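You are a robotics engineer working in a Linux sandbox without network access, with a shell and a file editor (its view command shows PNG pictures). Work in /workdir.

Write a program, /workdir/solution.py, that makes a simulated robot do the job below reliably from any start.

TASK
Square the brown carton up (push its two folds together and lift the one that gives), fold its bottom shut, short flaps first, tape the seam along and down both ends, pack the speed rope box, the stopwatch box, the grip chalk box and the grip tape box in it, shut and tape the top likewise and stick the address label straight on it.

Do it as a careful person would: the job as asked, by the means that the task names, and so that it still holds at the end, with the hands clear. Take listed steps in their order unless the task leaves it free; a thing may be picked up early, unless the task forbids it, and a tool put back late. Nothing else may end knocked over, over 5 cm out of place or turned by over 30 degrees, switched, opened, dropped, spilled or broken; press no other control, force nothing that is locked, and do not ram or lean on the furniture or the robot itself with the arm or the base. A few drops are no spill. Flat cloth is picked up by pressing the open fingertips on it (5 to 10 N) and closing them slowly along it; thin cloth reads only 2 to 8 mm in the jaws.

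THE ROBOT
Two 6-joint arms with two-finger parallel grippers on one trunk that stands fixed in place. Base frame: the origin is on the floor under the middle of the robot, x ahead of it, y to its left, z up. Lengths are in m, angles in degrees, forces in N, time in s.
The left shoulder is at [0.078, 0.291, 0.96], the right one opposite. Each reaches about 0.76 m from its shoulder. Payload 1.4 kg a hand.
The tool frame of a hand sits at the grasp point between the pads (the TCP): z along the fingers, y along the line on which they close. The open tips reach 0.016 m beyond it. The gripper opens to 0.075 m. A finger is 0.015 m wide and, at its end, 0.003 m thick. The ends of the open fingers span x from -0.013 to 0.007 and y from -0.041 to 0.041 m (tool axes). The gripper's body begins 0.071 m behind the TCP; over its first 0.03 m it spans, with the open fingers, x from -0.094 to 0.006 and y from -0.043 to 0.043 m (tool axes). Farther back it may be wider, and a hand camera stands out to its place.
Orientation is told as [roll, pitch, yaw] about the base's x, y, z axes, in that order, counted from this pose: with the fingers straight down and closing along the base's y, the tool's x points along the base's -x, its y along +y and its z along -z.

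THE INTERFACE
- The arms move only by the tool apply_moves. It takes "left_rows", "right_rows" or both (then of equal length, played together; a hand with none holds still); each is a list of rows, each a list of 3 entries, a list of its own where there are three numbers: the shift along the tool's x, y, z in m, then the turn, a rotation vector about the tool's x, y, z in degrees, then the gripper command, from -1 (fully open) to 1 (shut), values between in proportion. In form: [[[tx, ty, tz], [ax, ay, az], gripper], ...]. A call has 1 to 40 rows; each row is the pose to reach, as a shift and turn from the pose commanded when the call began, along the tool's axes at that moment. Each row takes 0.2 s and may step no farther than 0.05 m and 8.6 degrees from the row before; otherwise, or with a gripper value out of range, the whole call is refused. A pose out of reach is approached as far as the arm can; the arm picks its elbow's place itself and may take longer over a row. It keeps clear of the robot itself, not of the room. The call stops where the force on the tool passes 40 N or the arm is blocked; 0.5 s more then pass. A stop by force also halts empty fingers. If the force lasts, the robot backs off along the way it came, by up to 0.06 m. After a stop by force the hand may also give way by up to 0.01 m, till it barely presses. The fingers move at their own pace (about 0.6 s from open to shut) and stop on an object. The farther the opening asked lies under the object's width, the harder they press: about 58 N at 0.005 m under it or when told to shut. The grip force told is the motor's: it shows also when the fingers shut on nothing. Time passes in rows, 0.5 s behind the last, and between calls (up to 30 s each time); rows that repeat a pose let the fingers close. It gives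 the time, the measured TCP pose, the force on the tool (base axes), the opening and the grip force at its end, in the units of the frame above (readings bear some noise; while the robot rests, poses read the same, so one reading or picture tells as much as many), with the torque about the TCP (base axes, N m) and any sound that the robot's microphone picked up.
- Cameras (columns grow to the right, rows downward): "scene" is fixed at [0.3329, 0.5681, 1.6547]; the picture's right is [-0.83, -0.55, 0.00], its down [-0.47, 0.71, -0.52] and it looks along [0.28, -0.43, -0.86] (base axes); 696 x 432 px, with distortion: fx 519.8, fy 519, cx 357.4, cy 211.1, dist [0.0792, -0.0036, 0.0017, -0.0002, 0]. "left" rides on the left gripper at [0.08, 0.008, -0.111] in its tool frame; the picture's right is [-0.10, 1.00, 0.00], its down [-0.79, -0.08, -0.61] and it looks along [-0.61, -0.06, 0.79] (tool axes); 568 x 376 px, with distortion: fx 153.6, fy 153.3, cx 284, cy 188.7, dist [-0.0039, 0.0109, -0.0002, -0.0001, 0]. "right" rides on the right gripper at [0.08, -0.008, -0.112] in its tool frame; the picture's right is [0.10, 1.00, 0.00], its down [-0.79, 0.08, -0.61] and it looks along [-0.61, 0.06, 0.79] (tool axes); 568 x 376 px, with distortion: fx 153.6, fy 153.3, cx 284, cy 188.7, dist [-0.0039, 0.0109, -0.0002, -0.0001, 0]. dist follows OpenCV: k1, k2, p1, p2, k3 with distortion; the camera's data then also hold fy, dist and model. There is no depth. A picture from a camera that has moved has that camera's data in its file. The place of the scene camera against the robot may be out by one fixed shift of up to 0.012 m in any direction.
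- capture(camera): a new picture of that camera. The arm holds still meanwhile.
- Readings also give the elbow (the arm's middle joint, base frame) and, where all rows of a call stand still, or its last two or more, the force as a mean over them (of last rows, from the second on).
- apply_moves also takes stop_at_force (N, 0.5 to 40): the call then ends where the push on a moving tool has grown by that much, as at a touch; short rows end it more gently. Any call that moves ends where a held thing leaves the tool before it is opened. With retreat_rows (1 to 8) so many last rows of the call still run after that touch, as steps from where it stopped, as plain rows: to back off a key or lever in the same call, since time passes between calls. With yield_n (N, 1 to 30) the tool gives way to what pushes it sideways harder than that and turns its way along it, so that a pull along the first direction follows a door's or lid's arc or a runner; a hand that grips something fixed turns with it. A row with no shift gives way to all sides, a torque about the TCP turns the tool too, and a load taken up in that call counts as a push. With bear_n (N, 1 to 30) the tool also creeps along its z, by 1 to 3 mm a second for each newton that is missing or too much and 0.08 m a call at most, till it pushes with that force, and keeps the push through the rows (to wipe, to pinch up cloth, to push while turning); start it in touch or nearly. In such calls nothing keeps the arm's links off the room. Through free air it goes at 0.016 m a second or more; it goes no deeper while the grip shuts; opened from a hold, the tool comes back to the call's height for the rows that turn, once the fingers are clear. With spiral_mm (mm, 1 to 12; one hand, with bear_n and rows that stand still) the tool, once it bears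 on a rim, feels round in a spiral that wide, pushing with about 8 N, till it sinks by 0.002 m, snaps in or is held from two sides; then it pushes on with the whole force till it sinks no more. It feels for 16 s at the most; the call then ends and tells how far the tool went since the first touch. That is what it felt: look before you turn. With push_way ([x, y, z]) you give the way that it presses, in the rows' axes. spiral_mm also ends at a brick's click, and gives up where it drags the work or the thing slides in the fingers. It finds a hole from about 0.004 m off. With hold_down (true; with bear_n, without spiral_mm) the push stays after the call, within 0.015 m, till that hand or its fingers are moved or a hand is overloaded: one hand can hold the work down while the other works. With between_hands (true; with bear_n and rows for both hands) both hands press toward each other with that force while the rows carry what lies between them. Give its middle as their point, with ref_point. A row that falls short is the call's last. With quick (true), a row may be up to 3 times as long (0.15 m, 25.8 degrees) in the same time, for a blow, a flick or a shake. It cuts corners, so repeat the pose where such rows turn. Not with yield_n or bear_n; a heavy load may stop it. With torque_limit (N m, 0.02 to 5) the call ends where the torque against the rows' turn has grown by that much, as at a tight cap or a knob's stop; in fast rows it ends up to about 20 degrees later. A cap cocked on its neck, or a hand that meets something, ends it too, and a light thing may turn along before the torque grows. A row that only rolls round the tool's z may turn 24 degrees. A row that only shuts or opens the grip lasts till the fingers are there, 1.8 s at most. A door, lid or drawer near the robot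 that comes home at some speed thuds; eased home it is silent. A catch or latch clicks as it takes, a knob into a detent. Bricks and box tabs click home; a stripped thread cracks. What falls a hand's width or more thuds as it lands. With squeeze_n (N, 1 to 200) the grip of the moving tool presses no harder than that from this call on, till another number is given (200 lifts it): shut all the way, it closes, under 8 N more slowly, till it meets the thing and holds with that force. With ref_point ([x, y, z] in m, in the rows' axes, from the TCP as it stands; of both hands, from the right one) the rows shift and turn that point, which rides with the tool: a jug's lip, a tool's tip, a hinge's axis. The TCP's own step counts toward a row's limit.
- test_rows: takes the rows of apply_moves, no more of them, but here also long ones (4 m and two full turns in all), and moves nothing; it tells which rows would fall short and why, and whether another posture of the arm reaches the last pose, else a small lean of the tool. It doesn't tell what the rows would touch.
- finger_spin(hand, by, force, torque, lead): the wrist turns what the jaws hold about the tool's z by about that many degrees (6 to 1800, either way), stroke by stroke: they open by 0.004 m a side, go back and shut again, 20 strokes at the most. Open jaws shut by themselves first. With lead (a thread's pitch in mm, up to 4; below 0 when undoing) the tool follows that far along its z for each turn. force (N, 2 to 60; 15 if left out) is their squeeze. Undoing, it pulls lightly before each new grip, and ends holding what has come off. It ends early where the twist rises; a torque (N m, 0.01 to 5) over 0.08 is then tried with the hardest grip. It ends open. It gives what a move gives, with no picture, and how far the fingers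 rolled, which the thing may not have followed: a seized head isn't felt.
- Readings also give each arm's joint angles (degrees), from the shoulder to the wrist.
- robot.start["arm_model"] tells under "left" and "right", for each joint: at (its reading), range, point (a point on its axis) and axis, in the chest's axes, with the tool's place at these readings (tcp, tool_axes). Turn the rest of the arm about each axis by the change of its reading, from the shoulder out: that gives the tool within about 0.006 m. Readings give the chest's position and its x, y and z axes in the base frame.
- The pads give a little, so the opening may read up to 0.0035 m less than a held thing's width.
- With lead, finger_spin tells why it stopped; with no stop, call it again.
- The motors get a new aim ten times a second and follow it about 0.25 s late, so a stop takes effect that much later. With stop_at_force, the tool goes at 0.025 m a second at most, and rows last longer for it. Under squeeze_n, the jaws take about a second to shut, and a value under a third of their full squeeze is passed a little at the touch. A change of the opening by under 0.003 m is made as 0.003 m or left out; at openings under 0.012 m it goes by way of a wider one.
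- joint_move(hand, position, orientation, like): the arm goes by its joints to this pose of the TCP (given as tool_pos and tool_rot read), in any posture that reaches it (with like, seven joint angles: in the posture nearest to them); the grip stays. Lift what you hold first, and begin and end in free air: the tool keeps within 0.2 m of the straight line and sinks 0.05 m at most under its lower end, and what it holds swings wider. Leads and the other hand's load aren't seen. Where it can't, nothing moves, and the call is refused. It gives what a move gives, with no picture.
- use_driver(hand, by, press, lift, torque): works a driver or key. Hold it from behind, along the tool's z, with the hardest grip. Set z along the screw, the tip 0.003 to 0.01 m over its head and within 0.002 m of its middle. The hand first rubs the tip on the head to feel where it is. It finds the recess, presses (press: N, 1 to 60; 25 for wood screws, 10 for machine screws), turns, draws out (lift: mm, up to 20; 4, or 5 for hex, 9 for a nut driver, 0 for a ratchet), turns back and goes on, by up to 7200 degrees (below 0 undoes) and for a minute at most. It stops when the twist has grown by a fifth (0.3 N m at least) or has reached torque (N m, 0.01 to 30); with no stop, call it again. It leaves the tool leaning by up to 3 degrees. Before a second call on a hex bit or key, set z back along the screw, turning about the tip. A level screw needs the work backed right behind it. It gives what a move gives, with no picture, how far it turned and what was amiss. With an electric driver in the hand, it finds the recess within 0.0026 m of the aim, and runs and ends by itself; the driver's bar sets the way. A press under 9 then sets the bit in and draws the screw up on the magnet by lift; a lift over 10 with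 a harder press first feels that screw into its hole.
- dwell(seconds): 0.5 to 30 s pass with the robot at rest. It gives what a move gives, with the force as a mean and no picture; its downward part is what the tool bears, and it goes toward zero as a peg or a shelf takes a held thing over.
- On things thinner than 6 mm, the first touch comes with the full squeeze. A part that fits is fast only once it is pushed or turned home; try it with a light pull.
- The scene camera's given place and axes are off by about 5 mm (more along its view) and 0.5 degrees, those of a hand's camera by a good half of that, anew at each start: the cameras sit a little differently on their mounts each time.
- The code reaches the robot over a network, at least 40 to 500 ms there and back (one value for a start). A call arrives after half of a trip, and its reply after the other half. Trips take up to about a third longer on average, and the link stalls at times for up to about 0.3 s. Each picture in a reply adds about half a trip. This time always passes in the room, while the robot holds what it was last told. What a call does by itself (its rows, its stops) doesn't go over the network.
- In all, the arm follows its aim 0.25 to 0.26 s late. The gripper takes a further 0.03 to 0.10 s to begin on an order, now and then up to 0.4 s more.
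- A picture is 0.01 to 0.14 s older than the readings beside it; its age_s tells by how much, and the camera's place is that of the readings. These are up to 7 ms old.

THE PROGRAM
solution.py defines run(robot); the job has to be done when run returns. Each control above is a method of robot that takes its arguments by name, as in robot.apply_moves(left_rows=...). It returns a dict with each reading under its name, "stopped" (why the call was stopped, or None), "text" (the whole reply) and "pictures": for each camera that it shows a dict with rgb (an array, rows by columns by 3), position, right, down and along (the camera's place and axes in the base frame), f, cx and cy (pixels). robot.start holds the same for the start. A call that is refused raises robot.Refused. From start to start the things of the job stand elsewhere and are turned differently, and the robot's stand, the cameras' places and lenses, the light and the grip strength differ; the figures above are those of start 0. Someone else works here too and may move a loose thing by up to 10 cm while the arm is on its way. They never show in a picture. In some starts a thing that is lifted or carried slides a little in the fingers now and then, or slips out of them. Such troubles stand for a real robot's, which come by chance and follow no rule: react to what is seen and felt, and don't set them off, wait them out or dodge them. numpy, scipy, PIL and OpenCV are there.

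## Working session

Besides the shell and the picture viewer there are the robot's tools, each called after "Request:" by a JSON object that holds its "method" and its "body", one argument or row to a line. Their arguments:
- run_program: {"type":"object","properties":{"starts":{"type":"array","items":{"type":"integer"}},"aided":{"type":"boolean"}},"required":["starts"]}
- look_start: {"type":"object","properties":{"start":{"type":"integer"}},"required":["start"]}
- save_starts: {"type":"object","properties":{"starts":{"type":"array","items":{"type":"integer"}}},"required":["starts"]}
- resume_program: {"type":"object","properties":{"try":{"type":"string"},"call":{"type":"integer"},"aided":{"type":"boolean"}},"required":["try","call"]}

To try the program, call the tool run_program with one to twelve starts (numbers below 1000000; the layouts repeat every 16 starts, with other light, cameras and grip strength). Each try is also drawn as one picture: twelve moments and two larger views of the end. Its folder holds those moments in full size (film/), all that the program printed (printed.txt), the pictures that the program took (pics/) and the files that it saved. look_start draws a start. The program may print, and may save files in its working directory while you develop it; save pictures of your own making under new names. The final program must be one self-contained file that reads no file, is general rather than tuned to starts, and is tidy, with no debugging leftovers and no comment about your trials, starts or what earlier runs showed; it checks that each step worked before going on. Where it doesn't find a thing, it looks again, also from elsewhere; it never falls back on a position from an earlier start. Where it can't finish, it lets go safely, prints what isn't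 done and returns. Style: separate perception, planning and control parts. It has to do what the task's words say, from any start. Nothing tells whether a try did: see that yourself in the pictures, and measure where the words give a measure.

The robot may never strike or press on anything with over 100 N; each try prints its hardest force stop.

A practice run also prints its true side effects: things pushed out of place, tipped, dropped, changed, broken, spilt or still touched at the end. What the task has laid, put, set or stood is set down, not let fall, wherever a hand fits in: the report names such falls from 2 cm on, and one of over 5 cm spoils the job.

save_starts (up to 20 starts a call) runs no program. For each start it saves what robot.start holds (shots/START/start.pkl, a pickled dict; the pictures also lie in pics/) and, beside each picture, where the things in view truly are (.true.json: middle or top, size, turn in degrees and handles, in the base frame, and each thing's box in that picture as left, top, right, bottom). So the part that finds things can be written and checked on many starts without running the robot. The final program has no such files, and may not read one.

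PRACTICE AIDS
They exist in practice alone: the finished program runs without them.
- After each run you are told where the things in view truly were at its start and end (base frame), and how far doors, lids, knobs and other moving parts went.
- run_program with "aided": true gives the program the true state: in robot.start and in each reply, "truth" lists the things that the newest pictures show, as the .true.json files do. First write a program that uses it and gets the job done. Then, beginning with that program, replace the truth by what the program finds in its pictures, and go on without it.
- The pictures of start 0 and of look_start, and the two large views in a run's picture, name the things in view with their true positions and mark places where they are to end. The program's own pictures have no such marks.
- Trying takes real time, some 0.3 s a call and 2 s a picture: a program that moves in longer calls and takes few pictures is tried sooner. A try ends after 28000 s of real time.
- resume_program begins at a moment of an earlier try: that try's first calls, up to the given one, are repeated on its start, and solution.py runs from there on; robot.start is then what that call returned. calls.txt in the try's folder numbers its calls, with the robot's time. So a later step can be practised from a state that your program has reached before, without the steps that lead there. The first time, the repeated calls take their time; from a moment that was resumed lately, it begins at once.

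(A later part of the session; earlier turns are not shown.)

```bash
cd /workdir; cat dev/src/40_skills.py
```

```text
# =====================================================================================
# The job: moving the carton about
# =====================================================================================

UPSIDE_DOWN, UPRIGHT = MAT + 0.124, MAT + 0.05
SHUT_FLAPS = dict.fromkeys(range(4), 90)
ASIDE = 0.054


def mat_front(worker):
    return worker.things["mat"].pose.p[0] - MAT_SIZE[0] / 2


def mat_right(worker):
    return worker.things["mat"].pose.p[1] - MAT_SIZE[1] / 2


def bring(worker, wish, needs, move, turns=(0,), content=0.8):
    """Moves the carton, by move(worker, goal), until it stands about as well for needs(carton) as it can."""
    planner = worker.planner
    if planner.merit("carton", worker.carton, needs) > content:
        return
    goal = planner.station("carton", wish, needs, turns)
    best = planner.merit("carton", goal, needs)

    def there():
        distance, angle = worker.carton.pose.gap(goal.pose)
        return distance < 0.008 and angle < 3 or distance < 0.03 and angle < 7 and planner.merit("carton", worker.carton, needs) > best - 0.25

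    try:
        worker.until(there, lambda: move(worker, goal), "move the carton", 5)
    except Failed:
        if planner.merit("carton", worker.carton, needs) < min(0, best - 0.5):
            raise


def glide_poses(worker, goal):
    """The carton's poses, closely spaced, on a free way to its goal."""
    path = [worker.carton.pose] + worker.planner.glide("carton", worker.carton, goal)[0]
    return [a.blend(b, t) for a, b in zip(path, path[1:]) for t in np.linspace(0, 1, 2 + int(a.gap(b)[1] / 6))[1:]]


def drag_flat(worker, goal):
    """Slides the flat carton under two fingertips, through 30 degrees at the most."""
    hands, start = worker.hands, worker.carton.pose
    poses = [pose for pose in glide_poses(worker, goal) if start.gap(pose)[1] < 31]
    across = rz(wrap(start.yaw - poses[-1].yaw) / 2) @ Y
    spots = {hand: start.local(start.p + 0.003 * Z - 0.085 * side * across) for hand, side in SIDE.items()}

    def pressing(pose, before=None):
        pulls = {hand: pose.at(spot) - (before or pose).at(spot) for hand, spot in spots.items()}
        return {hand: fingertip_on(hand, pose.at(spots[hand]), 2.2 * pull / (np.linalg.norm(pull) + 0.001) - 4 * Z)
                for hand, pull in pulls.items()}

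    worker.go(**shifted(pressing(start), 0.09 * Z))
    worker.confirm("carton", *HANDS)
    hands.together(shifted(pressing(start), 0.01 * Z), pressing(start), speed=0.06, rest=2)
    for before, pose in zip([start] + poses, poses):
        hands.together(pressing(before.blend(pose, 0.1), before), pressing(pose, before), speed=0.05, rest=0)
    hands.together(pressing(poses[-1]), shifted(pressing(poses[-1]), FREE), shifted(pressing(poses[-1]), 0.09 * Z), speed=0.08)
    worker.look("carton", worker.carton.but(pose=poses[-1]), worker.carton)


def tow(worker, goal, hand, pose_on, weight):
    """Draws the open carton by a flap, and takes some of its weight off the mat."""
    hands, carton = worker.hands, worker.carton
    if hand not in worker.pinching:
        worker.pinch(hand, pose_on, 0.06 * Z, squeeze=50 if weight > Carton.WEIGHT else 30)
    worker.park(OTHER[hand])
    grasp, poses = carton.pose.inverse() @ hands.target(hand), glide_poses(worker, goal)
    lift = 0.004 * Z * (weight > 0)
    hands.load[hand] = weight, grasp.local(FREE) * (weight <= Carton.WEIGHT)
    hands.move(hand, *[Way(pose @ grasp + lift, push=FREE) for pose in [carton.pose] + poses], speed=0.05, spin=20)
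    hands.load[hand] = None
    hands.move(hand, poses[-1] @ grasp, rest=2)
    worker.things["carton"] = goal
    worker.unpinch(hand, 0.06 * Z)
    worker.look("carton", goal, carton)


def take_by_the_sides(worker, hold):
    """Brings both fingertips to the long walls; hold(force, gap) gives their waypoints."""
    hands = worker.hands
    worker.go(**shifted(hold(0, 0.04), 0.05 * Z))
    hands.together(hold(0, 0.015), speed=0.08)
    hands.together(hold(0, 0), hold(9, 0), speed=0.04, rest=2)


def leave_the_sides(worker, hold):
    worker.hands.load.update(left=None, right=None)
    worker.hands.together(hold(9, 0), hold(5, 0), hold(0, 0), hold(0, 0.03), speed=0.035)
    worker.hands.together(shifted(hold(0, 0.05), 0.06 * Z))


def side_hold(carton, force=0.0, gap=0.0):
    return by_the_sides(carton, carton.pose.p, -45, force, gap, 34)


def slide_by_the_sides(worker, goal, weight):
    """Shifts the shut carton between two fingertips."""
    carton, poses = worker.carton, glide_poses(worker, goal)
    take_by_the_sides(worker, functools.partial(side_hold, carton))
    worker.hands.load.update(left=(weight / 2, TIP), right=(weight / 2, TIP))
    worker.hands.together(*[side_hold(carton.but(pose=pose + 0.005 * Z), 9) for pose in [carton.pose] + poses], speed=0.05, spin=20)
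    worker.things["carton"] = goal
    leave_the_sides(worker, functools.partial(side_hold, goal))
    worker.look("carton", goal, carton)


# =====================================================================================
# The job: squaring the carton up and standing it on its head
# =====================================================================================

def squaring_needs(carton):
    tube = carton.sheared(80, 3)
    first, second = Squaring(carton), Squaring(tube)
    return [carton, carton.sheared(130, 3)], [first.around(), first.raising(75), second.raising(95), {"right": second.overbending(135)},
                                              {"right": Erecting(tube, tube).approach()[1]}]


def take_by_the_folds(worker):
    hands = worker.hands
    worker.go(**shifted(Squaring(worker.carton).around(), 0.12 * Z))
    carton = worker.confirm("carton", *HANDS)
    squaring = Squaring(carton)
    hands.together(shifted(squaring.around(), 0.015 * Z))
    hands.settle(*HANDS)
    hands.together(shifted(squaring.around(), -0.002 * Z), squaring.around(pressed=True), speed=0.03, rest=2)
    squaring = Squaring(carton.but(pose=carton.pose - (0.007 + hands.lag("left") @ squaring.along) * squaring.along))
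    hands.move("right", Way(push=-Z), squaring.fold(squaring.start, -Z), speed=0.03, rest=2)
    return squaring


def lead_fold(hands, squaring, start, goal, force=4.0, rest=1):
    shears = np.linspace(start, goal, 2 + int(abs(goal - start) / 4))[1:]
    hands.together(*[squaring.raising(shear, force) for shear in shears], speed=0.04, rest=rest)
    if np.linalg.norm(hands.lag("right")) > 0.028:
        raise Failed("the fingers slipped off the folds")


def leave_the_fold(hands, squaring, start, goal):
    hands.move("right", *[squaring.fold(shear, gap=0.003) for shear in np.linspace(start, goal, 10)[1:]], speed=0.04)
    hands.move("right", Way(hands.target("right"), 0.045) + (0.02 * squaring.along + 0.03 * Z))


def break_open(worker):
    """While the carton only tilts and does not open, the fingertips stay as far apart as they were."""
    hands, squaring = worker.hands, take_by_the_folds(worker)
    lead, flat = functools.partial(lead_fold, hands, squaring), squaring.FLAT

    def span():
        return np.linalg.norm(hands.pose("left").at(TIP) - hands.pose("right").at(TIP))

    lead(flat, flat, 2)
    for force in (15, 21, 27):
        lead(flat, flat, 9)
        squaring.floor -= (hands.lag("left") + hands.lag("right")) @ squaring.along / 2 * squaring.along
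        lead(flat, flat, 9)
        wide = span()
        lead(flat, 10, 9)
        lead(10, 10, force, rest=3)
        lead(10, 38, force)
        if span() < wide - 0.01:
            lead(38, 78)
            leave_the_fold(hands, squaring, 78, 35)
            break
        lead(38, flat, 8)
    else:
        lead(flat, flat, 0)
    hands.move("left", Way(push=FREE), squaring.stop(0.03) + 0.05 * Z)
    worker.look("carton", *worker.carton.sheared(30, 3).likely_upsets())


def overbend_folds(worker):
    """The creases keep more than half of their greatest bend."""
    hands, squaring = worker.hands, take_by_the_folds(worker)
    for start, goal in itertools.pairwise(np.linspace(squaring.start, 95, 3)):
        lead_fold(hands, squaring, start, goal)
    hands.move("right", squaring.overbending(100), speed=0.04, rest=3)
    hands.move("left", Way(push=FREE), squaring.stop(0.06) + 0.07 * Z, squaring.stop(0.16) + 0.18 * Z)
    hands.move("right", *[squaring.overbending(shear) for shear in np.linspace(100, 136, 8)[1:]], speed=0.04, rest=6)
    leave_the_fold(hands, squaring, 136, 88)
    worker.look("carton", *worker.carton.sheared(80, 3).likely_upsets())


def creasing_needs(lying, standing):
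    erecting = Erecting(lying, standing)
    moments = [{"right": way} for way in erecting.ways()[2::2]]
    for hand, side in SIDE.items():
        holder = Way(side_pinch(standing, OTHER[hand], 2 + side), SHUT)
        moments += [{hand: short_flap_push(standing, hand, aside).way(angle), OTHER[hand]: holder}
                    for angle, aside in ((5, ASIDE), (45, ASIDE), (60, 0), (140, 0))]
    return [standing, erecting.tilted(33, 1, 0)], moments


def stand_on_its_head(worker):
    hands, lying = worker.hands, worker.carton
    wish = Carton(Pose((max(0.455, mat_front(worker) + 0.075), -0.06, UPSIDE_DOWN), rz(-90)), lying.shear)
    standing = worker.planner.station("carton", wish, functools.partial(creasing_needs, lying), (0, -8, 8, 16))
    erecting = Erecting(lying, standing)
    worker.park("left")
    worker.go(right=erecting.approach()[0])
    hands.move("right", *erecting.approach()[1:], speed=0.05, rest=2)
    worker.close_on_flap("right", 8, 0.045)
    hands.load["right"] = 0.7, FREE
    hands.move("right", *erecting.ways()[:2], speed=0.06)
    worker.close_on_flap("right", 20, 0.03)
    hands.move("right", *erecting.ways()[2:], speed=0.08, rest=2)
    hands.load["right"] = None
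    hands.move("right", Way(), rest=2)
    worker.look("carton", standing, lying)


def square_up(worker):
    flat = worker.carton
    bring(worker, flat.varied(0, 0, wrap(-90 - flat.pose.yaw) * 0.7), squaring_needs, drag_flat, (0, -10, 10, -20, 20), 0.5)

    def act():
        shear = worker.carton.shear
        (break_open if shear < 15 else overbend_folds if shear < 66 else stand_on_its_head)(worker)

    worker.until(lambda: worker.carton.stands(), act, "square the carton up", 10)


# =====================================================================================
# The job: folding the flaps
# =====================================================================================

def look_at_flaps(worker, expected):
    """Looks at the carton, whose flaps should now stand at these angles, or else about where they were."""
    carton = worker.carton
    ranges = {wall: (min(angle, carton.upper[wall]) - 10, min(90, max(angle, carton.upper[wall]) + 20)) for wall, angle in expected.items()}
    return worker.look("carton", carton.folded(expected), carton, flaps=ranges)


def swing(hands, pushes, start, goal, holder=None):
    """Turns flaps step by step, and pushes the harder the more they lag. A hand that holds the carton pushes back."""
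    sign, angles, moments = np.sign(goal - start), dict.fromkeys(pushes, start), dict.fromkeys(pushes, 0.15)
    for _ in range(int(abs(goal - start) / 10) + 8):
        pace = min(sign * goal, sign * np.mean(list(angles.values())) + 14)
        ahead = {hand: sign * min(pace, sign * angle + 14) for hand, angle in angles.items()}
        ways = {hand: push.way(ahead[hand], moments[hand]) for hand, push in pushes.items()}
        if holder:
            ways[holder] = Way(push=ways[OTHER[holder]].push * (-1, -1, 0) - 2 * Z)
        hands.together(ways, speed=0.04)
        for hand, push in pushes.items():
            angles[hand] = push.angle(hands.pose(hand), ahead[hand])
            moments[hand] = np.clip(moments[hand] + 0.008 * sign * (ahead[hand] - angles[hand]), 0.1, 0.5)
        if all(sign * (goal - angle) < 5 for angle in angles.values()) or max(np.linalg.norm(hands.lag(hand)) for hand in pushes) > 0.03:
            return


def crease_short_flap(worker, hand):
    """One hand holds the open tube by a long flap; the other overbends a short flap, so that it stays about shut.

    Until a short flap stands between the long ones, a push at its middle would shear the tube: it begins next to the held wall."""
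    hands, holder, wall = worker.hands, OTHER[hand], 1 - SIDE[hand]
    if holder not in worker.pinching:
        worker.pinch(holder, lambda carton: side_pinch(carton, holder, 2 + SIDE[hand]), 0.06 * Z, WIDE, 20)
        hands.move(holder, Way(push=-2 * Z))
    if hand in worker.pinching:
        worker.unpinch(hand, 0.06 * Z - 0.02 * SIDE[hand] * Y, (0.015, 0.03, 0.045, 0.06))
        worker.look("carton")
    square, start, aside = worker.carton.sheared(90, 2 + SIDE[hand]), worker.carton.upper[wall], max(worker.carton.upper[::2]) < 25
    first, push = short_flap_push(square, hand, ASIDE * aside), short_flap_push(square, hand)

    def ease_off(path, *angles):
        hands.together(*[{hand: path.way(angle), holder: Way(push=-2 * Z)} for angle in angles], speed=0.05)

    worker.go(**{hand: first.way(start, gap=0.06, beyond=0.04 * (start < 30))})
    hands.move(hand, first.way(start, gap=0.018), speed=0.06)
    hands.settle(hand)
    if aside:
        swing(hands, {hand: first}, start, 50, holder)
        start = 26
        ease_off(first, 35, start)
        hands.move(hand, first.way(start, gap=0.012), push.way(start, gap=0.012), speed=0.06, rest=2)
    swing(hands, {hand: push}, start, 140, holder)
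    ease_off(push, 110, 90, 75)
    hands.move(hand, push.way(70, gap=0.06))
    worker.things["carton"] = square
    look_at_flaps(worker, {wall: 80})


def press_top_short_flaps(worker):
    hands, pushes = worker.hands, top_short_flap_pushes(worker.carton)
    start = min(worker.carton.upper[::2])
    worker.go(**shifted(flaps_pushed(pushes, start, gap=0.025), 0.06 * Z))
    hands.together(flaps_pushed(pushes, start, gap=0.012), speed=0.06, rest=2)
    swing(hands, pushes, start, 128)
    hands.together(*[flaps_pushed(pushes, angle) for angle in (105, 85, 70)], speed=0.05)
    hands.together(flaps_pushed(pushes, 65, gap=0.05))
    look_at_flaps(worker, {0: 74, 2: 74})


def spring_back(worker, bend):
    """By how much a long flap springs back from this bend; by more once it has been spread."""
    return 58 if worker.packed else bend / 2


def turn_long_flap(worker, wall):
    """The left hand turns a long flap over the short ones; for the first, the right hand holds these down."""
    hands, carton = worker.hands, worker.carton
    along, across = carton.pose.R[:, 0], carton.pose.R[:, 1]
    start, bend = carton.upper[wall], 68

    def turned(angle):
        pose = end_pinch(carton, wall, angle)
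        return Way(pose, push=-4 * Z * (angle > 0), at=pose.local(carton.pose.at(-0.075, 0, 0.05)))

    worker.pinch("left", lambda _: end_pinch(carton, wall, start), 0.05 * (carton.hinge(wall).R @ rx(-start) @ Z) - 0.03 * along)
    if start < -10:
        hands.move("left", *[turned(angle) for angle in np.linspace(start, 0, 6)[1:]], spin=20, rest=2)
< truncated lines 316-437 >
...front(worker) + 0.08), min(gun.pose.p[1], mat_right(worker) - 0.14), 58)
        shift_gun(worker, planner.station("tape gun", wish, gun_needs, (0, -6, 6, -12, 12)), "lay the tape gun ready")


def holding_force(worker):
    return 21 if worker.packed else 16


def hold_flaps_shut(worker):
    """Flaps that stand too far apart for the left hand's span are brought down one after the other."""
    hands, carton = worker.hands, worker.carton
    helped, push = bool(worker.packed) and min(carton.upper[1::2]) < 50, long_flap_pushes(carton)["right"]
    if helped:
        worker.go(right=push.way(carton.upper[3] - 3, gap=0.015) + 0.04 * Z)
        hands.move("right", push.way(carton.upper[3] - 3, gap=0.012), speed=0.06, rest=2)
        swing(hands, {"right": push}, carton.upper[3], 88)
        hands.move("right", push.way(92, 0.48), speed=0.04)
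        worker.things["carton"] = carton.folded({3: 90})
    start = min(carton.upper[1] if helped else np.mean(carton.upper[1::2]), 80) - 3
    worker.go(left=astride(carton, start, helped) + 0.04 * Z)
    hands.move("left", astride(carton, start, helped) + 0.005 * Z, speed=0.05)
    stages = [(max(angle, start), share * holding_force(worker) / (1 + helped))
              for angle, share in ((45, 0.15), (55, 0.3), (65, 0.55), (75, 0.75), (85, 0.9), (90, 1))]
    hands.move("left", *[astride(carton, angle, helped).pushing(-force * Z) for angle, force in stages],
               Way(push=-holding_force(worker) * Z), speed=0.04, rest=3)
    if helped:
        hands.move("right", Way(push=FREE), push.way(90, gap=0.05) + 0.03 * Z, speed=0.08)
    if hands.lag("left")[2] < -0.012:
        raise Failed("the long flaps did not go down")
    worker.look("carton", carton.folded(SHUT_FLAPS))


def run_gun_along(worker):
    hands, carton = worker.hands, worker.carton

    def play(holder, force, *stages):
        """Returns how often the tape was heard to unroll."""
        hands.heard.clear()
        for rows in stages:
            hands.together(*taping.moments(rows, Way(hands.target("left"), holder.jaws), force), speed=0.04, rest=2)
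        return hands.heard.count("rip")

    worker.go(right=Taping(carton, worker.cargo["right"].grasp).way(*Taping.APPROACH[0]))
    taping = Taping(carton, worker.check_cargo("right", [worker.picture(hand) for hand in HANDS]))
    if not play(astride(carton, 90), holding_force(worker), Taping.APPROACH, Taping.FIRST_WALL[:1], Taping.FIRST_WALL[1:]):
        raise Failed("the tape did not stick")
    play(astride(carton, 90), holding_force(worker), Taping.FIRST_HALF)
    over = Way(hands.target("left"))
    hands.move("left", Way(push=FREE), over + 0.03 * Z, Way(over.pose + 0.04 * Z + 0.03 * carton.pose.R[:, 1], SHUT),
               steadying(carton) + 0.03 * Z, speed=0.08)
    hands.move("left", steadying(carton), Way(push=-12 * Z), speed=0.05, rest=2)
    play(steadying(carton), 12, Taping.SECOND_HALF, Taping.LAST_WALL[:3], Taping.LAST_WALL[3:], Taping.CUT[:1], Taping.CUT[1:], Taping.LEAVE)
    hands.move("left", Way(push=FREE), steadying(carton) + 0.06 * Z)


def tape_seam(worker):
    taped = []

    def act():
        if "right" not in worker.cargo:
            lay_gun_ready(worker)
            worker.park("right")
        hold_flaps_shut(worker)
        take_gun(worker, GUN_TAPING_GRASP)
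        worker.hands.shift("right", 0.06 * Z, rest=2)
        run_gun_along(worker)
        worker.park("left")
        put_gun(worker, worker.cargo["right"].origin)
        taped.append(worker.sees_tape())

    worker.until(lambda: any(taped), act, "tape the seam")


def return_gun(worker):
    shift_gun(worker, worker.first_seen["tape gun"], "put the tape gun back")


# =====================================================================================
# The job: turning the carton over and packing it
# =====================================================================================

def turned_over(carton):
    """The carton that rests on its shut end, seen from its other end."""
    return Carton(carton.pose @ Pose(FREE, ry(180)), 180 - carton.shear, lower=(90,) * 4)


def tumbling_needs(carton):
    shapes, moments = [], []
    while carton.pose.R[2, 2] > -0.7:
        tumble = Tumble(carton, carton)
        shapes += [tumble.turned(0), tumble.turned(45)]
        moments += [tumble.hold(angle) for angle in (0, 90)]
        carton = tumble.turned(90)
    upright = turned_over(carton)
    return shapes + [upright.folded({1: -110, 3: -110})], moments + [flaps_pushed(spreading_pushes(upright), angle) for angle in (0, -124)]


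def tumbling_place(worker):
    carton = worker.carton
    x, y, _ = vec(max(0.45, mat_front(worker) + 0.075), -0.07, 0) - carton.pose.at(Tumble.CENTRE)
    return carton.varied(x, y, -carton.heading)


def tumble_once(worker):
    hands, carton = worker.hands, worker.carton
    tumble = Tumble(carton, worker.planner.station("carton", tumbling_place(worker), tumbling_needs))
    take_by_the_sides(worker, functools.partial(tumble.hold, 0, 0))
    hands.load.update(left=(0.45, TIP), right=(0.45, TIP))
    hands.together(*[tumble.hold(angle, 0.012) for angle in (0, 10, 20, 30, 40, 50, 60, 70, 80, 85)], speed=0.06, rest=2)
    worker.things["carton"] = tumble.turned(90)
    leave_the_sides(worker, functools.partial(tumble.hold, 90, 0))
    worker.look("carton", tumble.turned(90), tumble.turned(0), carton)


def spread_long_flaps(worker):
    hands, pushes = worker.hands, spreading_pushes(worker.carton)
    start = max(worker.carton.upper[1::2])
    worker.go(**flaps_pushed(pushes, start, gap=0.002, beyond=0.067))
    hands.together(flaps_pushed(pushes, start, gap=0.009, beyond=0.027), flaps_pushed(pushes, start, gap=0.009), speed=0.05)
    swing(hands, pushes, start, -124)
    hands.together(flaps_pushed(pushes, -100, 0.1), flaps_pushed(pushes, -75), flaps_pushed(pushes, -60),
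                   flaps_pushed(pushes, -60, gap=0.03, beyond=0.017), speed=0.05)
    look_at_flaps(worker, {1: -62, 3: -62})


def turn_over(worker):
    bring(worker, tumbling_place(worker), tumbling_needs, functools.partial(slide_by_the_sides, weight=Carton.WEIGHT), content=1)
    worker.until(lambda: worker.carton.pose.R[2, 2] < -0.9, lambda: tumble_once(worker), "turn the carton over", 5)
    worker.things["carton"] = turned_over(worker.carton)
    worker.until(lambda: max(worker.carton.upper[1::2]) < -45, lambda: spread_long_flaps(worker), "spread the long flaps")


def box_at(worker, name, x, y, yaw):
    box = worker.things[name]
    return box.but(pose=Pose((x, y, MAT + box.size[2] / 2), rz(yaw)))


def drag_box(worker, name, spot):
    """Draws a box that cannot be gripped where it lies toward a spot, with a fingertip on its top."""
    hands, box, plan = worker.hands, worker.things[name], worker.planner.drag(name, spot)
    if not plan:
        raise Failed(f"the {name} is out of reach")
    hand, touch, goal = plan
    back, shift = 0.04 * Z - 0.04 * (box.pose @ touch).R[:, 2], goal.pose.p - box.pose.p
    worker.go(**{hand: Way(box.pose @ touch, SHUT) + back})
    touch = Way(worker.confirm(name, hand).pose @ touch, SHUT)
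    hands.move(hand, touch + 0.01 * Z, touch.pushing(-4 * Z), speed=0.05, rest=2)
    hands.move(hand, Way(push=2.5 * unit(shift) - 4 * Z), touch.pose + shift, Way(push=FREE), speed=0.03)
    hands.move(hand, touch + (shift + 0.015 * Z), touch + (shift + back))
    worker.look(name, goal, box, hands=[hand])


def ferry(worker, name, spot):
    """Moves a box to this spot if one grasp will do for it, and else nearer."""
    planner, box = worker.planner, worker.things[name]
    holds = planner.box_holds(name)
    if not holds:
        return drag_box(worker, name, spot)

    def needs(there):
        return [there], [{hand: Way(there.pose @ grasp.pose, grasp.jaws)}]

    for _, hand, grasp in holds:
        goal = max((spot, spot.varied(0, 0, 180)), key=lambda there: planner.merit(name, there, needs))
        if abs(grasp.pose.R[1, 1]) > 0.999 and planner.merit(name, goal, needs) > 0.4:
            break
    else:
        _, hand, grasp = holds[0]
        base = worker.hands.arms[hand].base.p
        x, y, _ = base + unit((box.pose.p - base) * (1, 1, 0)) * 0.47
        goal = planner.station(name, box_at(worker, name, x, y, box.pose.yaw), needs, (0, -20, 20), 0.18)
    worker.pick(hand, name, grasp, box.size[1], 25)
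    worker.carry(hand, goal, grasp.jaws)
    worker.look(name, hands=[hand], views=[worker.picture(hand)])


def taking_needs(box):
    way = Way(box.pose @ Packing.grasp(box), WIDE)
    return [box], [{"right": way}]


def handing_needs(box):
    shapes, moments = taking_needs(box)
    return shapes, moments + [{"left": Way(box.pose @ box_grasp(box, 0, 0.02, -15), WIDE)}]


def facing_ahead(box):
    return box.put(*box.pose.p[:2], wrap(box.pose.yaw, 180))


def hand_over(worker, name):
    """Brings a box to where the right hand can take it as it is to be packed."""
    planner = worker.planner

    def act():
        wish = box_at(worker, name, max(0.38, mat_front(worker) + 0.05), worker.carton.pose.p[1] + 0.235, 0)
        ferry(worker, name, planner.station(name, wish, handing_needs, (0, 15, 30, -15)))

    worker.until(lambda: worker.things[name] and planner.merit(name, facing_ahead(worker.things[name]), taking_needs) > 0.25, act,
                 f"bring the {name} within reach", 7)


def put_in(worker, name):
    hands = worker.hands
    if "right" not in worker.cargo:
        hand_over(worker, name)
        box = worker.things[name] = facing_ahead(worker.things[name])
        worker.pick("right", name, Way(Packing.grasp(box), WIDE), box.size[1], 25)
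        hands.shift("right", 0.03 * Z)
    box = worker.cargo["right"].thing
    worker.go(right=Packing(worker.carton).descent(box, worker.cargo["right"].grasp)[0])
    views = [worker.picture("right"), worker.view("left", worker.carton.corners(), [])]
    packing = Packing(worker.look("carton", hands=["left"], views=views), worker.packed.values())
    *above, floor = packing.descent(box, worker.check_cargo("right", views))
    worker.park("left")
    hands.move("right", *above, speed=0.08, rest=2)
    hands.settle("right")
    hands.move("right", floor, speed=0.04, rest=2)
    worker.release("right", box.but(pose=packing.place(box)))
    hands.set_jaws("right", box.size[1] + 0.008)
    if name == Packing.ORDER[0]:
        hands.move("right", *[Way(way.pose, loose=True) for way in above[::-1]], speed=0.08)
        shove_rope(worker, packing)
    else:
        hands.shift("right", 0.025 * Z)
        if name == Packing.ORDER[2]:
            part_boxes(worker, packing)
        hands.move("right", packing.crosswise(-0.012, 0.06), packing.crosswise(-0.012, 0.19))
    worker.look_inside(name)


def shove_rope(worker, packing):
    ways = packing.shove()
    worker.go(right=ways[0])
    worker.hands.move("right", *ways[1:3], speed=0.06, rest=2)
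    worker.hands.move("right", *ways[3:5], speed=0.03, rest=2)
    worker.hands.move("right", ways[5], ways[0])


def part_boxes(worker, packing):
    """Opens the jaws between two boxes, to make room for the last."""
    hands = worker.hands
    hands.move("right", packing.crosswise(-0.022, packing.level + 0.014, -12, SHUT), rest=3)
    hands.settle("right")
    hands.move("right", packing.crosswise(-0.022, 0.023, -12), speed=0.04, rest=2)
    hands.set_jaws("right", *np.arange(0.015, 0.076, 0.006))
    hands.move("right", Way(jaws=0.05))


def packing_needs(carton):
    packing, moments = Packing(carton), [{"right": Way(towing_pinch(carton), SHUT)}]
    for name in Packing.ORDER[:3]:
        box = Box(name, carton.pose)
        moments += [{"right": packing.descent(box, Packing.grasp(box))[k]} for k in (1, -1)]
    return [carton], moments + [{"right": way} for way in packing.shove()[2:5:2]]


def pack(worker):
    wish = worker.carton.put(max(0.42, mat_front(worker) + 0.06), max(mat_right(worker) + 0.11, -0.26), 0)
    bring(worker, wish, packing_needs, functools.partial(tow, hand="right", pose_on=towing_pinch, weight=Carton.WEIGHT), (0, 8, -8, 16), 1)
    for name in Packing.ORDER:
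        worker.until(lambda: name in worker.packed, lambda: put_in(worker, name), f"pack the {name}", 4)


# =====================================================================================
# The job: the label
# =====================================================================================

def labelling_needs(carton):
    place = label_place(carton)
    return [carton], [{"right": Way(place @ label_grasp(35), SHUT), "left": label_press(place)}, side_hold(carton)]


def take_label(worker):
    hands, grasp = worker.hands, label_grasp(25)
    back = -worker.things["label feeder"].pose.R[:, 0]
    worker.go(right=Way(worker.things["label feeder"].label().pose @ grasp, 0.03) + (0.05 * back + 0.06 * Z))
    label = worker.confirm("label feeder", "right").label()
    worker.descend("right", label.pose @ grasp, 0.04 * back)
    worker.cargo["right"] = Cargo("address label", label, grasp, hands.grip("right", 15))
    hands.move("right", *[label.pose @ grasp + (far * back + high * Z) for far, high in ((0.02, 0.003), (0.05, 0.008), (0.09, 0.02))], speed=0.03)


def lay_label(worker):
    hands = worker.hands
    if "right" not in worker.cargo:
        take_label(worker)
    tilt = Pose(label_grasp(35).p, label_grasp(35).R) @ label_grasp(25).inverse()
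    worker.go(right=Way(label_place(worker.carton) @ tilt @ worker.cargo["right"].grasp) + 0.04 * Z)
    views = [worker.view("left", worker.carton.corners(), []), worker.picture("right")]
    place = label_place(worker.look("carton", hands=["left"], views=views))
    pose = place @ tilt @ worker.check_cargo("right", views) + 0.008 * Z
    worker.go(left=label_press(place) + (0.06 * Z + 0.02 * Y))
    worker.descend("right", pose, 0.025 * Z)
    hands.move("left", label_press(place) + 0.02 * Z, label_press(place), Way(push=-5 * Z), speed=0.05, rest=3)
    worker.release("right", None)
    hands.set_jaws("right", 0.012)
    hands.move("right", pose - 0.03 * place.R[:, 0], speed=0.03)
    hands.shift("right", 0.08 * Z - 0.03 * Y)
    worker.park("right")
    for x, y in ((0, 0), (-0.028, 0.015), (-0.028, -0.015), (0.03, -0.015), (0.03, 0.015)):
        hands.move("left", Way(push=FREE), Way(hands.target("left")) + 0.012 * Z, label_press(place, x, y) + 0.012 * Z,
                   label_press(place, x, y), Way(push=-5 * Z), speed=0.05, rest=2)
    hands.move("left", Way(push=FREE), label_press(place) + 0.07 * Z)
    worker.things["address label"] = Label(place)
    worker.look("address label")


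def stick_label(worker):
    wish = worker.carton.put(worker.carton.pose.p[0], worker.carton.pose.p[1], 0)
    bring(worker, wish, labelling_needs, functools.partial(slide_by_the_sides, weight=5.3), (0, -10, 10, -20, 20), 0.6)
    worker.until(lambda: worker.things.get("address label"), lambda: lay_label(worker), "stick the label on")
```

```bash
cd /workdir; cat dev/src/20_gestures.py
```

```text
# =====================================================================================
# Planning: how the hands stand to the things
# =====================================================================================

class Way:
    """A waypoint: the tool's pose, the jaws' opening, and the force to exert at a point given in the tool's frame.

    What is left out stays as it was. A loose pose may lean as far as it takes to be within reach."""

    def __init__(self, pose=None, jaws=None, push=None, at=TIP, loose=False):
        self.pose, self.jaws, self.push, self.at, self.loose = pose, jaws, push, at, loose

    def __add__(self, shift):
        """The same waypoint somewhere else, in free air."""
        return Way(self.pose + shift, self.jaws, FREE, loose=True)

    def pushing(self, force):
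        return Way(self.pose, self.jaws, force, self.at, self.loose)

    def pose_for(self, arm):
        return arm.eased(self.pose) if self.loose else self.pose


def shifted(moment, shift):
    """A moment gives the waypoints of one hand or both by name."""
    return {hand: way + shift for hand, way in moment.items()}


def at_tip(point, R):
    return Pose(point - R @ TIP, R)


def pinch(carton, wall, toward, angle=0.0, offset=0.04, lean=45.0):
    """The jaws across a flap, with the hand leaning along its edge to the side that `toward` points to."""
    flap = carton.hinge(wall) @ Pose(FREE, rx(-angle))
    s = np.sign(flap.R[:, 0] @ toward)
    return flap @ Pose((s * offset, 0, 0.055), axes((-s * sind(lean), 0, -cosd(lean)), s * X))


def side_pinch(carton, hand, wall, angle=0.0):
    """A long flap held by the hand from its own side."""
    return pinch(carton, wall, SIDE[hand] * carton.pose.R[:, 0], angle)


def end_pinch(carton, wall, angle):
    """A long flap held at its near end, so that the hand can turn it shut."""
    return pinch(carton, wall, -carton.pose.R[:, 0], angle, 0.08, 72)


def towing_pinch(carton):
    return pinch(carton, 2, -carton.pose.R[:, 1], 0, 0, 20)


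class FlapPush:
    """A closed fingertip that shuts a flap (sign 1) or spreads it (-1).

    attitude(angle) is its rotation in the carton's frame, spot(angle) its place along the hinge and out from it."""

    def __init__(self, carton, wall, sign, attitude, spot=lambda angle: (0, 0.053)):
        self.carton, self.hinge, self.sign, self.attitude, self.spot = carton, carton.hinge(wall), sign, attitude, spot

    def normal(self, angle):
        return self.sign * self.hinge.R @ vec(0, cosd(angle), -sind(angle))

    def stand_off(self, angle, R):
        normal = self.normal(angle)
        return (0.001 + abs(normal @ R) @ (0.0075, 0.003, 0)) * normal

    def way(self, angle, moment=0.0, gap=0.0, beyond=0.0):
        R, normal, (along, radius) = self.carton.pose.R @ self.attitude(angle), self.normal(angle), self.spot(angle)
        point = self.hinge.at(along, (radius + beyond) * sind(angle), (radius + beyond) * cosd(angle))
        return Way(at_tip(point - self.stand_off(angle, R) - gap * normal, R), SHUT, moment / radius * normal, loose=True)

    def angle(self, pose, about):
        """The flap's angle that follows from the hand's pose."""
        _, inward, up = self.hinge.local(pose.at(TIP) + self.stand_off(about, pose.R))
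        return atand(inward, up)


def short_flap_push(carton, hand, aside=0.0):
    inward = -SIDE[hand] * X

    def attitude(angle):
        lean = np.interp(angle, (0, 90, 130, 150), (52, 45, 33, 20))
        return axes(sind(lean) * inward - cosd(lean) * Z, -Z - inward)

    return FlapPush(carton, 1 - SIDE[hand], 1, attitude, lambda angle: (-aside, np.interp(angle, (20, 110), (0.062, 0.05))))


def top_short_flap_pushes(carton):
    far = FlapPush(carton, 0, 1, lambda angle: ry(10) @ from_rpy(0, np.interp(angle, (0, 90, 128), (-36, -22, -15)), 90))
    return {"left": short_flap_push(carton, "left"), "right": far}


def long_flap_pushes(carton):
    return {"left": FlapPush(carton, 1, 1, lambda angle: axes((0.707, -0.55, -0.707), -Z), lambda angle: (0.022, 0.054)),
            "right": FlapPush(carton, 3, 1, lambda angle: axes((-0.2, 0.643, -0.766), -Z), lambda angle: (0.022, 0.054))}


def covering_push(carton):
    """The right fingertip on the long flap that the left hand has turned."""
    return FlapPush(carton, 1, 1, lambda angle: rz(90) @ from_rpy(0, -25, 0), lambda angle: (-0.015, 0.056))


def spreading_pushes(carton):
    return {hand: FlapPush(carton, 2 + SIDE[hand], -1,
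                           lambda angle, s=SIDE[hand]: from_rpy(s * np.interp(-angle, (0, 60, 90, 125), (6, 0, 0, 15)), -15, 0))
            for hand in HANDS}


def flaps_pushed(pushes, *arguments, **settings):
    return {hand: push.way(*arguments, **settings) for hand, push in pushes.items()}


def presser(carton):
    """The open fingertips on both short flaps."""
    return Way(carton.pose @ at_tip(vec(0, -0.018, 0.046), rz(90) @ from_rpy(0, -25, 0)), WIDE)


def astride(carton, angle, aside=False):
    """The open fingertips on both long flaps, near the end at which the tape is cut; set aside, they follow the left flap."""
    span = 2 * (0.076 - 0.052 * sind(angle) + 0.002 * cosd(angle))
    point = vec(-0.06, aside * max(0, span - WIDE) / 2, 0.053 + 0.052 * cosd(angle))
    return Way(carton.pose @ at_tip(point, axes((sind(40), 0, -cosd(40)), -Z)), min(span, WIDE))


def steadying(carton):
    """A closed fingertip beside the tape, clear of the gun's way."""
    return Way(carton.pose @ at_tip(vec(-0.04, 0.052, 0.05), axes((0.433, -0.75, -0.5), -Z) @ rz(270)), SHUT)


def by_the_sides(carton, point, pitch, force=0.0, gap=0.0, roll=40):
    """Both closed fingertips on the long walls, on the line across the carton through this point."""
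    R = rz(carton.heading)
    return {hand: Way(at_tip(point - s * (0.08 + gap) * R[:, 1], R @ from_rpy(roll * s, pitch, 0)), SHUT, s * force * R[:, 1])
            for hand, s in SIDE.items()}


def fingertip_on(hand, point, push=FREE):
    return Way(at_tip(point, from_rpy(30 * SIDE[hand], -15, 0)), SHUT, push, loose=True)


class Squaring:
    """The left fingertip stops the left fold on the mat; the right hand pushes the other fold toward it and up.

    The flat carton gives only to a push at the height of its hinge, which is where the edge of one finger stands while the other
    rests on the mat. Once it is a little open, the fold is taken between the open fingertips."""

    FLAT = 2.0

    def __init__(self, carton):
        self.floor = Pose((*carton.hinge(3).at(0, 0, -carton.HINGE[3])[:2], MAT), rz(carton.pose.yaw))
        self.facing, self.along = self.floor.R @ rz(90), self.floor.R[:, 0]
        self.flat = carton.shear < 15
        self.start = self.FLAT if self.flat else carton.shear

    def stop(self, gap=0.0, push=FREE):
        return Way(at_tip(self.floor.at(-0.104 - gap, 0, 0), self.facing @ from_rpy(-43, 0, 0)), SHUT, push, loose=True)

    def diagonal(self, shear):
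        return self.floor.R @ unit(vec(0.2 + 0.15 * cosd(shear), 0, 0.15 * sind(shear)))

    def fold(self, shear, push=FREE, gap=0.0):
        if self.flat:
            jaws, roll, on_wall, at = 0.008, 40, vec(0.15 + gap, 0, 0), TIP + 0.007 * Y
        else:
            jaws, roll, at = 0.03, np.interp(shear, (90, 135), (36, 24)), TIP - 0.015 * Y
            on_wall = vec(0.137 + gap, 0, -np.interp(shear, (20, 50), (0.009, 0.004)) - gap * sind(shear))
        R = self.facing @ from_rpy(roll, -10 * (not self.flat), 0)
        return Way(Pose(self.floor.at(vec(0.1, 0, 0.0037) + ry(-shear) @ on_wall) - R @ at, R), jaws, push, at, loose=True)

    def raising(self, shear, force=4.0):
        """It takes a great force to break the flat carton open, and little afterward."""
        force = np.interp(shear, (12, 19, 35, 80), (force, min(force, 11), 8, 4)) if self.flat else min(4, 1.5 + (shear - self.start) / 12)
        return {"left": self.stop(0, 0.85 * force * (self.diagonal(shear) @ self.along) * self.along - 8 * Z),
                "right": self.fold(shear, -force * self.diagonal(shear) - np.interp(shear, (self.FLAT, 6), (4, 0)) * Z)}

    def overbending(self, shear):
        """Pressed from above, the tube stays in place by itself."""
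        return self.fold(shear, -1.2 * self.along - 5 * Z)

    def around(self, pressed=False):
        """Both hands a little way off the folds."""
        return {"left": self.stop(0.007, -8 * Z * pressed), "right": self.fold(self.start, -3 * Z * (pressed and self.flat), 0.012)}


class Erecting:
    """The right hand wedges the upper flap of the lying tube in its jaws, carries the tube tilted and stands it up over its far edge."""

    EDGE, DEPTH, SLOPE = vec(0, -0.077, -0.123), 0.031, 45
    STAGES = ((12, 0.1, 0), (22, 0.3, 0), (33, 0.7, 0.005), (33, 1, 0.005), (38, 1, 0), (50, 1, 0), (65, 1, 0), (80, 1, 0), (89, 1, 0))

    def __init__(self, lying, standing):
        self.lying = lying
        self.feet = [Pose((*pose.at(self.EDGE)[:2], MAT), rz(pose.yaw)) for pose in (lying.pose, standing.pose)]

    def tilted(self, tilt, share, lift):
        foot = self.feet[0].blend(self.feet[1], share)
        R = foot.R @ rx(90 - tilt)
        return self.lying.but(pose=Pose(foot.p + lift * Z - R @ self.EDGE, R))

    def wedging(self, carton, tilt, opening=None):
        """The hand, no flatter than it can be, with the flap's edge on its lower finger."""
        angle = max(0, self.SLOPE - tilt)
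        opening = opening or self.DEPTH * sind(angle) / cosd(angle)
        edge = carton.hinge(1) @ Pose(carton.FLAP * Z)
        return edge @ Pose(FREE, rx(angle)) @ (edge.inverse() @ side_pinch(carton, "right", 1) - opening / 2 * Y)

    def approach(self):
        out = self.lying.pose.R[:, 2]
        return [Way(self.wedging(self.lying, 0, opening) + far * out, opening) for opening, far in ((0.06, 0.05), (0.06, -0.002), (0.038, -0.004))]

    def ways(self):
        return [Way(self.wedging(self.tilted(*stage), stage[0]), SHUT, -np.interp(stage[0], (33, 50), (0, 2)) * Z) for stage in self.STAGES]


class Tumble:
    """A quarter turn of the carton away from the robot, held between the fingertips at its centre of mass."""

    CENTRE = vec(0, 0, -0.012)

    def __init__(self, carton, place):
        self.carton = carton
        self.start, self.place = [Pose(there.pose.at(self.CENTRE), rz(there.heading)) for there in (carton, place)]

    def turned(self, angle, lift=0.0):
        base = self.start.blend(self.place, min(1, angle / 40))
        R = base.R @ ry(angle) @ self.start.R.T @ self.carton.pose.R
        height = -((self.carton.pose.local(self.carton.corners()) - self.CENTRE) @ R[2]).min()
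        return self.carton.but(pose=Pose(vec(*base.p[:2], MAT + height + lift) - R @ self.CENTRE, R))

    def hold(self, angle, lift=0.0, force=9.0, gap=0.0):
        carton = self.turned(angle, lift)
        return by_the_sides(carton, carton.pose.at(self.CENTRE), min(angle, 85) - 70, force, gap)


class Taping:
    """The gun's way down the far end wall, along the seam and down the near one: rows of the roller's place along the
    seam and above the top, the gun's tilt, and the force along the seam and upward."""

    APPROACH = [(-0.14, 0.03, 80, 0, 0), (-0.135, -0.05, 85, 0, 0)]
    FIRST_WALL = [(-0.115, -0.05, 85, 5, 0), (-0.115, -0.005, 85, 5, 0), (-0.115, 0, 85, 1, 0), (-0.112, 0.024, 82, 0, 0)]
    FIRST_HALF = [(-0.09, 0.022, 80, 0, 0), (-0.09, 0.012, 80, 0, -5), (-0.04, 0.012, 80, 1, -5), (0, 0.012, 80, 1, -5)]
    SECOND_HALF = [(0.05, 0.012, 60, 1, -5), (0.09, 0.012, 45, 1, -5), (0.097, 0.012, 42, 0, -1), (0.125, 0.02, 38, 0, 0)]
    LAST_WALL = [(0.125, -0.008, 36, 0, 0), (0.124, -0.022, 34, 0, 0), (0.115, -0.022, 34, -3.5, 0), (0.115, -0.052, 34, -3.5, 0)]
    CUT = [(0.115, -0.052, 48, -3, 0), (0.12, -0.052, 62, -3, 0)]
    LEAVE = [(0.14, -0.052, 62, 0, 0), (0.15, 0.03, 62, 0, 0)]

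    def __init__(self, carton, grasp):
        self.top, self.grasp = carton.pose @ Pose(0.05 * Z, rz(180)), grasp

    def way(self, x, z, tilt, along, up):
        R = self.top.R @ np.column_stack([(-cosd(tilt), 0, -sind(tilt)), (-sind(tilt), 0, cosd(tilt)), Y])
        gun = Pose(self.top.at(x, 0, z) - R @ Gun.ROLLER, R)
        return Way(gun @ self.grasp, SHUT, self.top.R @ vec(along, 0, up), self.grasp.local(Gun.ROLLER))

    def moments(self, rows, holder, force=0.0):
        """The gun's waypoints while the left hand holds the carton down against its pull."""
        return [{"right": self.way(*row), "left": holder.pushing(-force * Z - 0.5 * row[3] * self.top.R[:, 0])} for row in rows]


# Where the tool stands in the frame of what it holds.
GUN_CARRYING_GRASP = Pose((-0.058, -0.0177, -0.005), from_rpy(0, -30, 0))
GUN_TAPING_GRASP = Pose((-0.062, -0.0177, -0.005), from_rpy(0, 20, 180))


def box_grasp(box, offset, depth, lean):
    return at_tip(vec(offset, 0, box.size[2] / 2 - depth), from_rpy(0, lean, 0))


def box_holds(box):
    """Grasps with what they cost and the opening that they need, cheapest first. Skewed ones reach farther."""
    holds = []
    for lean, roll, twist, flip in itertools.product((0, -15, 15, 25, 35, 45, 50), (0, -10, 10, -20, 20), (0, -10, 10, -20, 20), (0, 180)):
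        width = box.size[1] / cosd(twist) / cosd(roll)
        opening = width + (0.015 + 0.02 * sind(abs(lean))) * abs(sind(twist)) + 0.012
        height = max(box.size[2] - 0.02, 0.003 + opening / 2 * abs(sind(roll)) + 0.0075 * sind(abs(lean)))
        if opening <= WIDE and height + width / 2 * abs(sind(roll)) <= box.size[2] - 0.006:
            grasp = at_tip(vec(0, 0, height - box.size[2] / 2), rz(twist + flip) @ rx(roll) @ from_rpy(0, -lean, 0))
            holds.append((abs(lean) / 120 + (abs(roll) + abs(twist)) / 50, grasp, min(WIDE, opening + 0.01)))
    return sorted(holds, key=lambda hold: hold[0])


def box_drags(arm, box):
    """The side of a closed fingertip on a box's top, from all sides and with what each way costs."""
    outward = atand(*(box.pose.p - arm.base.p)[1::-1])
    for lean, turn, spin in itertools.product((30, 38, 44, 50), range(-120, 121, 20), (90, -90)):
        out = rz(outward + turn) @ X
        R = rotation(lean * np.cross(out, Z)) @ from_rpy(0, 0, outward + turn + spin)
        yield lean / 60, box.pose.inverse() @ at_tip(box.pose.at(0, 0, box.size[2] / 2 + 0.002) - 0.008 * out * (not box.on_the_mat()), R)


def label_grasp(incline):
    return at_tip(vec(-0.03, 0, 0), rz(20) @ axes((cosd(incline), 0, -sind(incline)), -Y))


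class Packing:
    """The rope lies along the carton's left wall; the other boxes stand crosswise beside it, the lowest one last and in the middle."""

    ORDER = ("speed rope box", "grip chalk box", "grip tape box", "stopwatch box")
    PLACES = dict(zip(ORDER, ((-0.012, 0.008, 0), (0.037, -0.021, -90), (-0.037, -0.023, -90), (0, -0.023, -90))))
    FLOOR = -0.043

    def __init__(self, carton, packed=()):
        self.frame, self.level = carton.pose, max([0.036] + [box.size[2] for box in packed])

    @staticmethod
    def grasp(box):
        return box_grasp(box, -0.045, 0.014, 8) if box.name == Packing.ORDER[0] else box_grasp(box, -0.012, 0.012, -9)

    def place(self, box, height=0.0, share=1.0, aside=0.0):
        x, y, yaw = self.PLACES[box.name]
        return self.frame @ Pose((share * x, y + aside, self.FLOOR + box.size[2] / 2 + height), rz(yaw))

    def descent(self, box, grasp):
        """Waypoints from above the flaps to the floor; the last but one is just above the other boxes."""
        aside = 0.015 if self.PLACES[box.name][2] else 0.0
        stages = ((0.18, 0.5, aside), (0.1, 0.7, aside), (self.level + 0.014, 1, aside), (self.level + 0.01, 1, 0), (0.005, 1, 0))
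        return [Way(self.place(box, *stage) @ grasp, SHUT, loose=True) for stage in stages]

    def crosswise(self, y, z, lean=-9.0, jaws=None):
        return Way(self.frame @ at_tip(vec(0, y, self.FLOOR + z), from_rpy(0, lean, -90)), jaws, loose=True)

    def shove(self):
        """The open fingers' backs push the rope to the wall."""
        return [self.crosswise(*row, WIDE) for row in ((-0.015, 0.19, -9), (-0.02, 0.08, -9), (-0.03, 0.029, -13), (0, 0.028, -6),
                                                       (0.034, 0.027, 2), (0, 0.03, -4))]


def label_place(carton):
    """On the near long flap, with its long side along the seam."""
    return carton.pose @ Pose((0, -0.038, 0.05))


def label_press(place, x=0.02, y=0.0, push=FREE):
    return Way(at_tip(place.at(x, y, 0), rz(place.yaw - 10) @ from_rpy(-35, -25, 0)), SHUT, push, loose=True)
```

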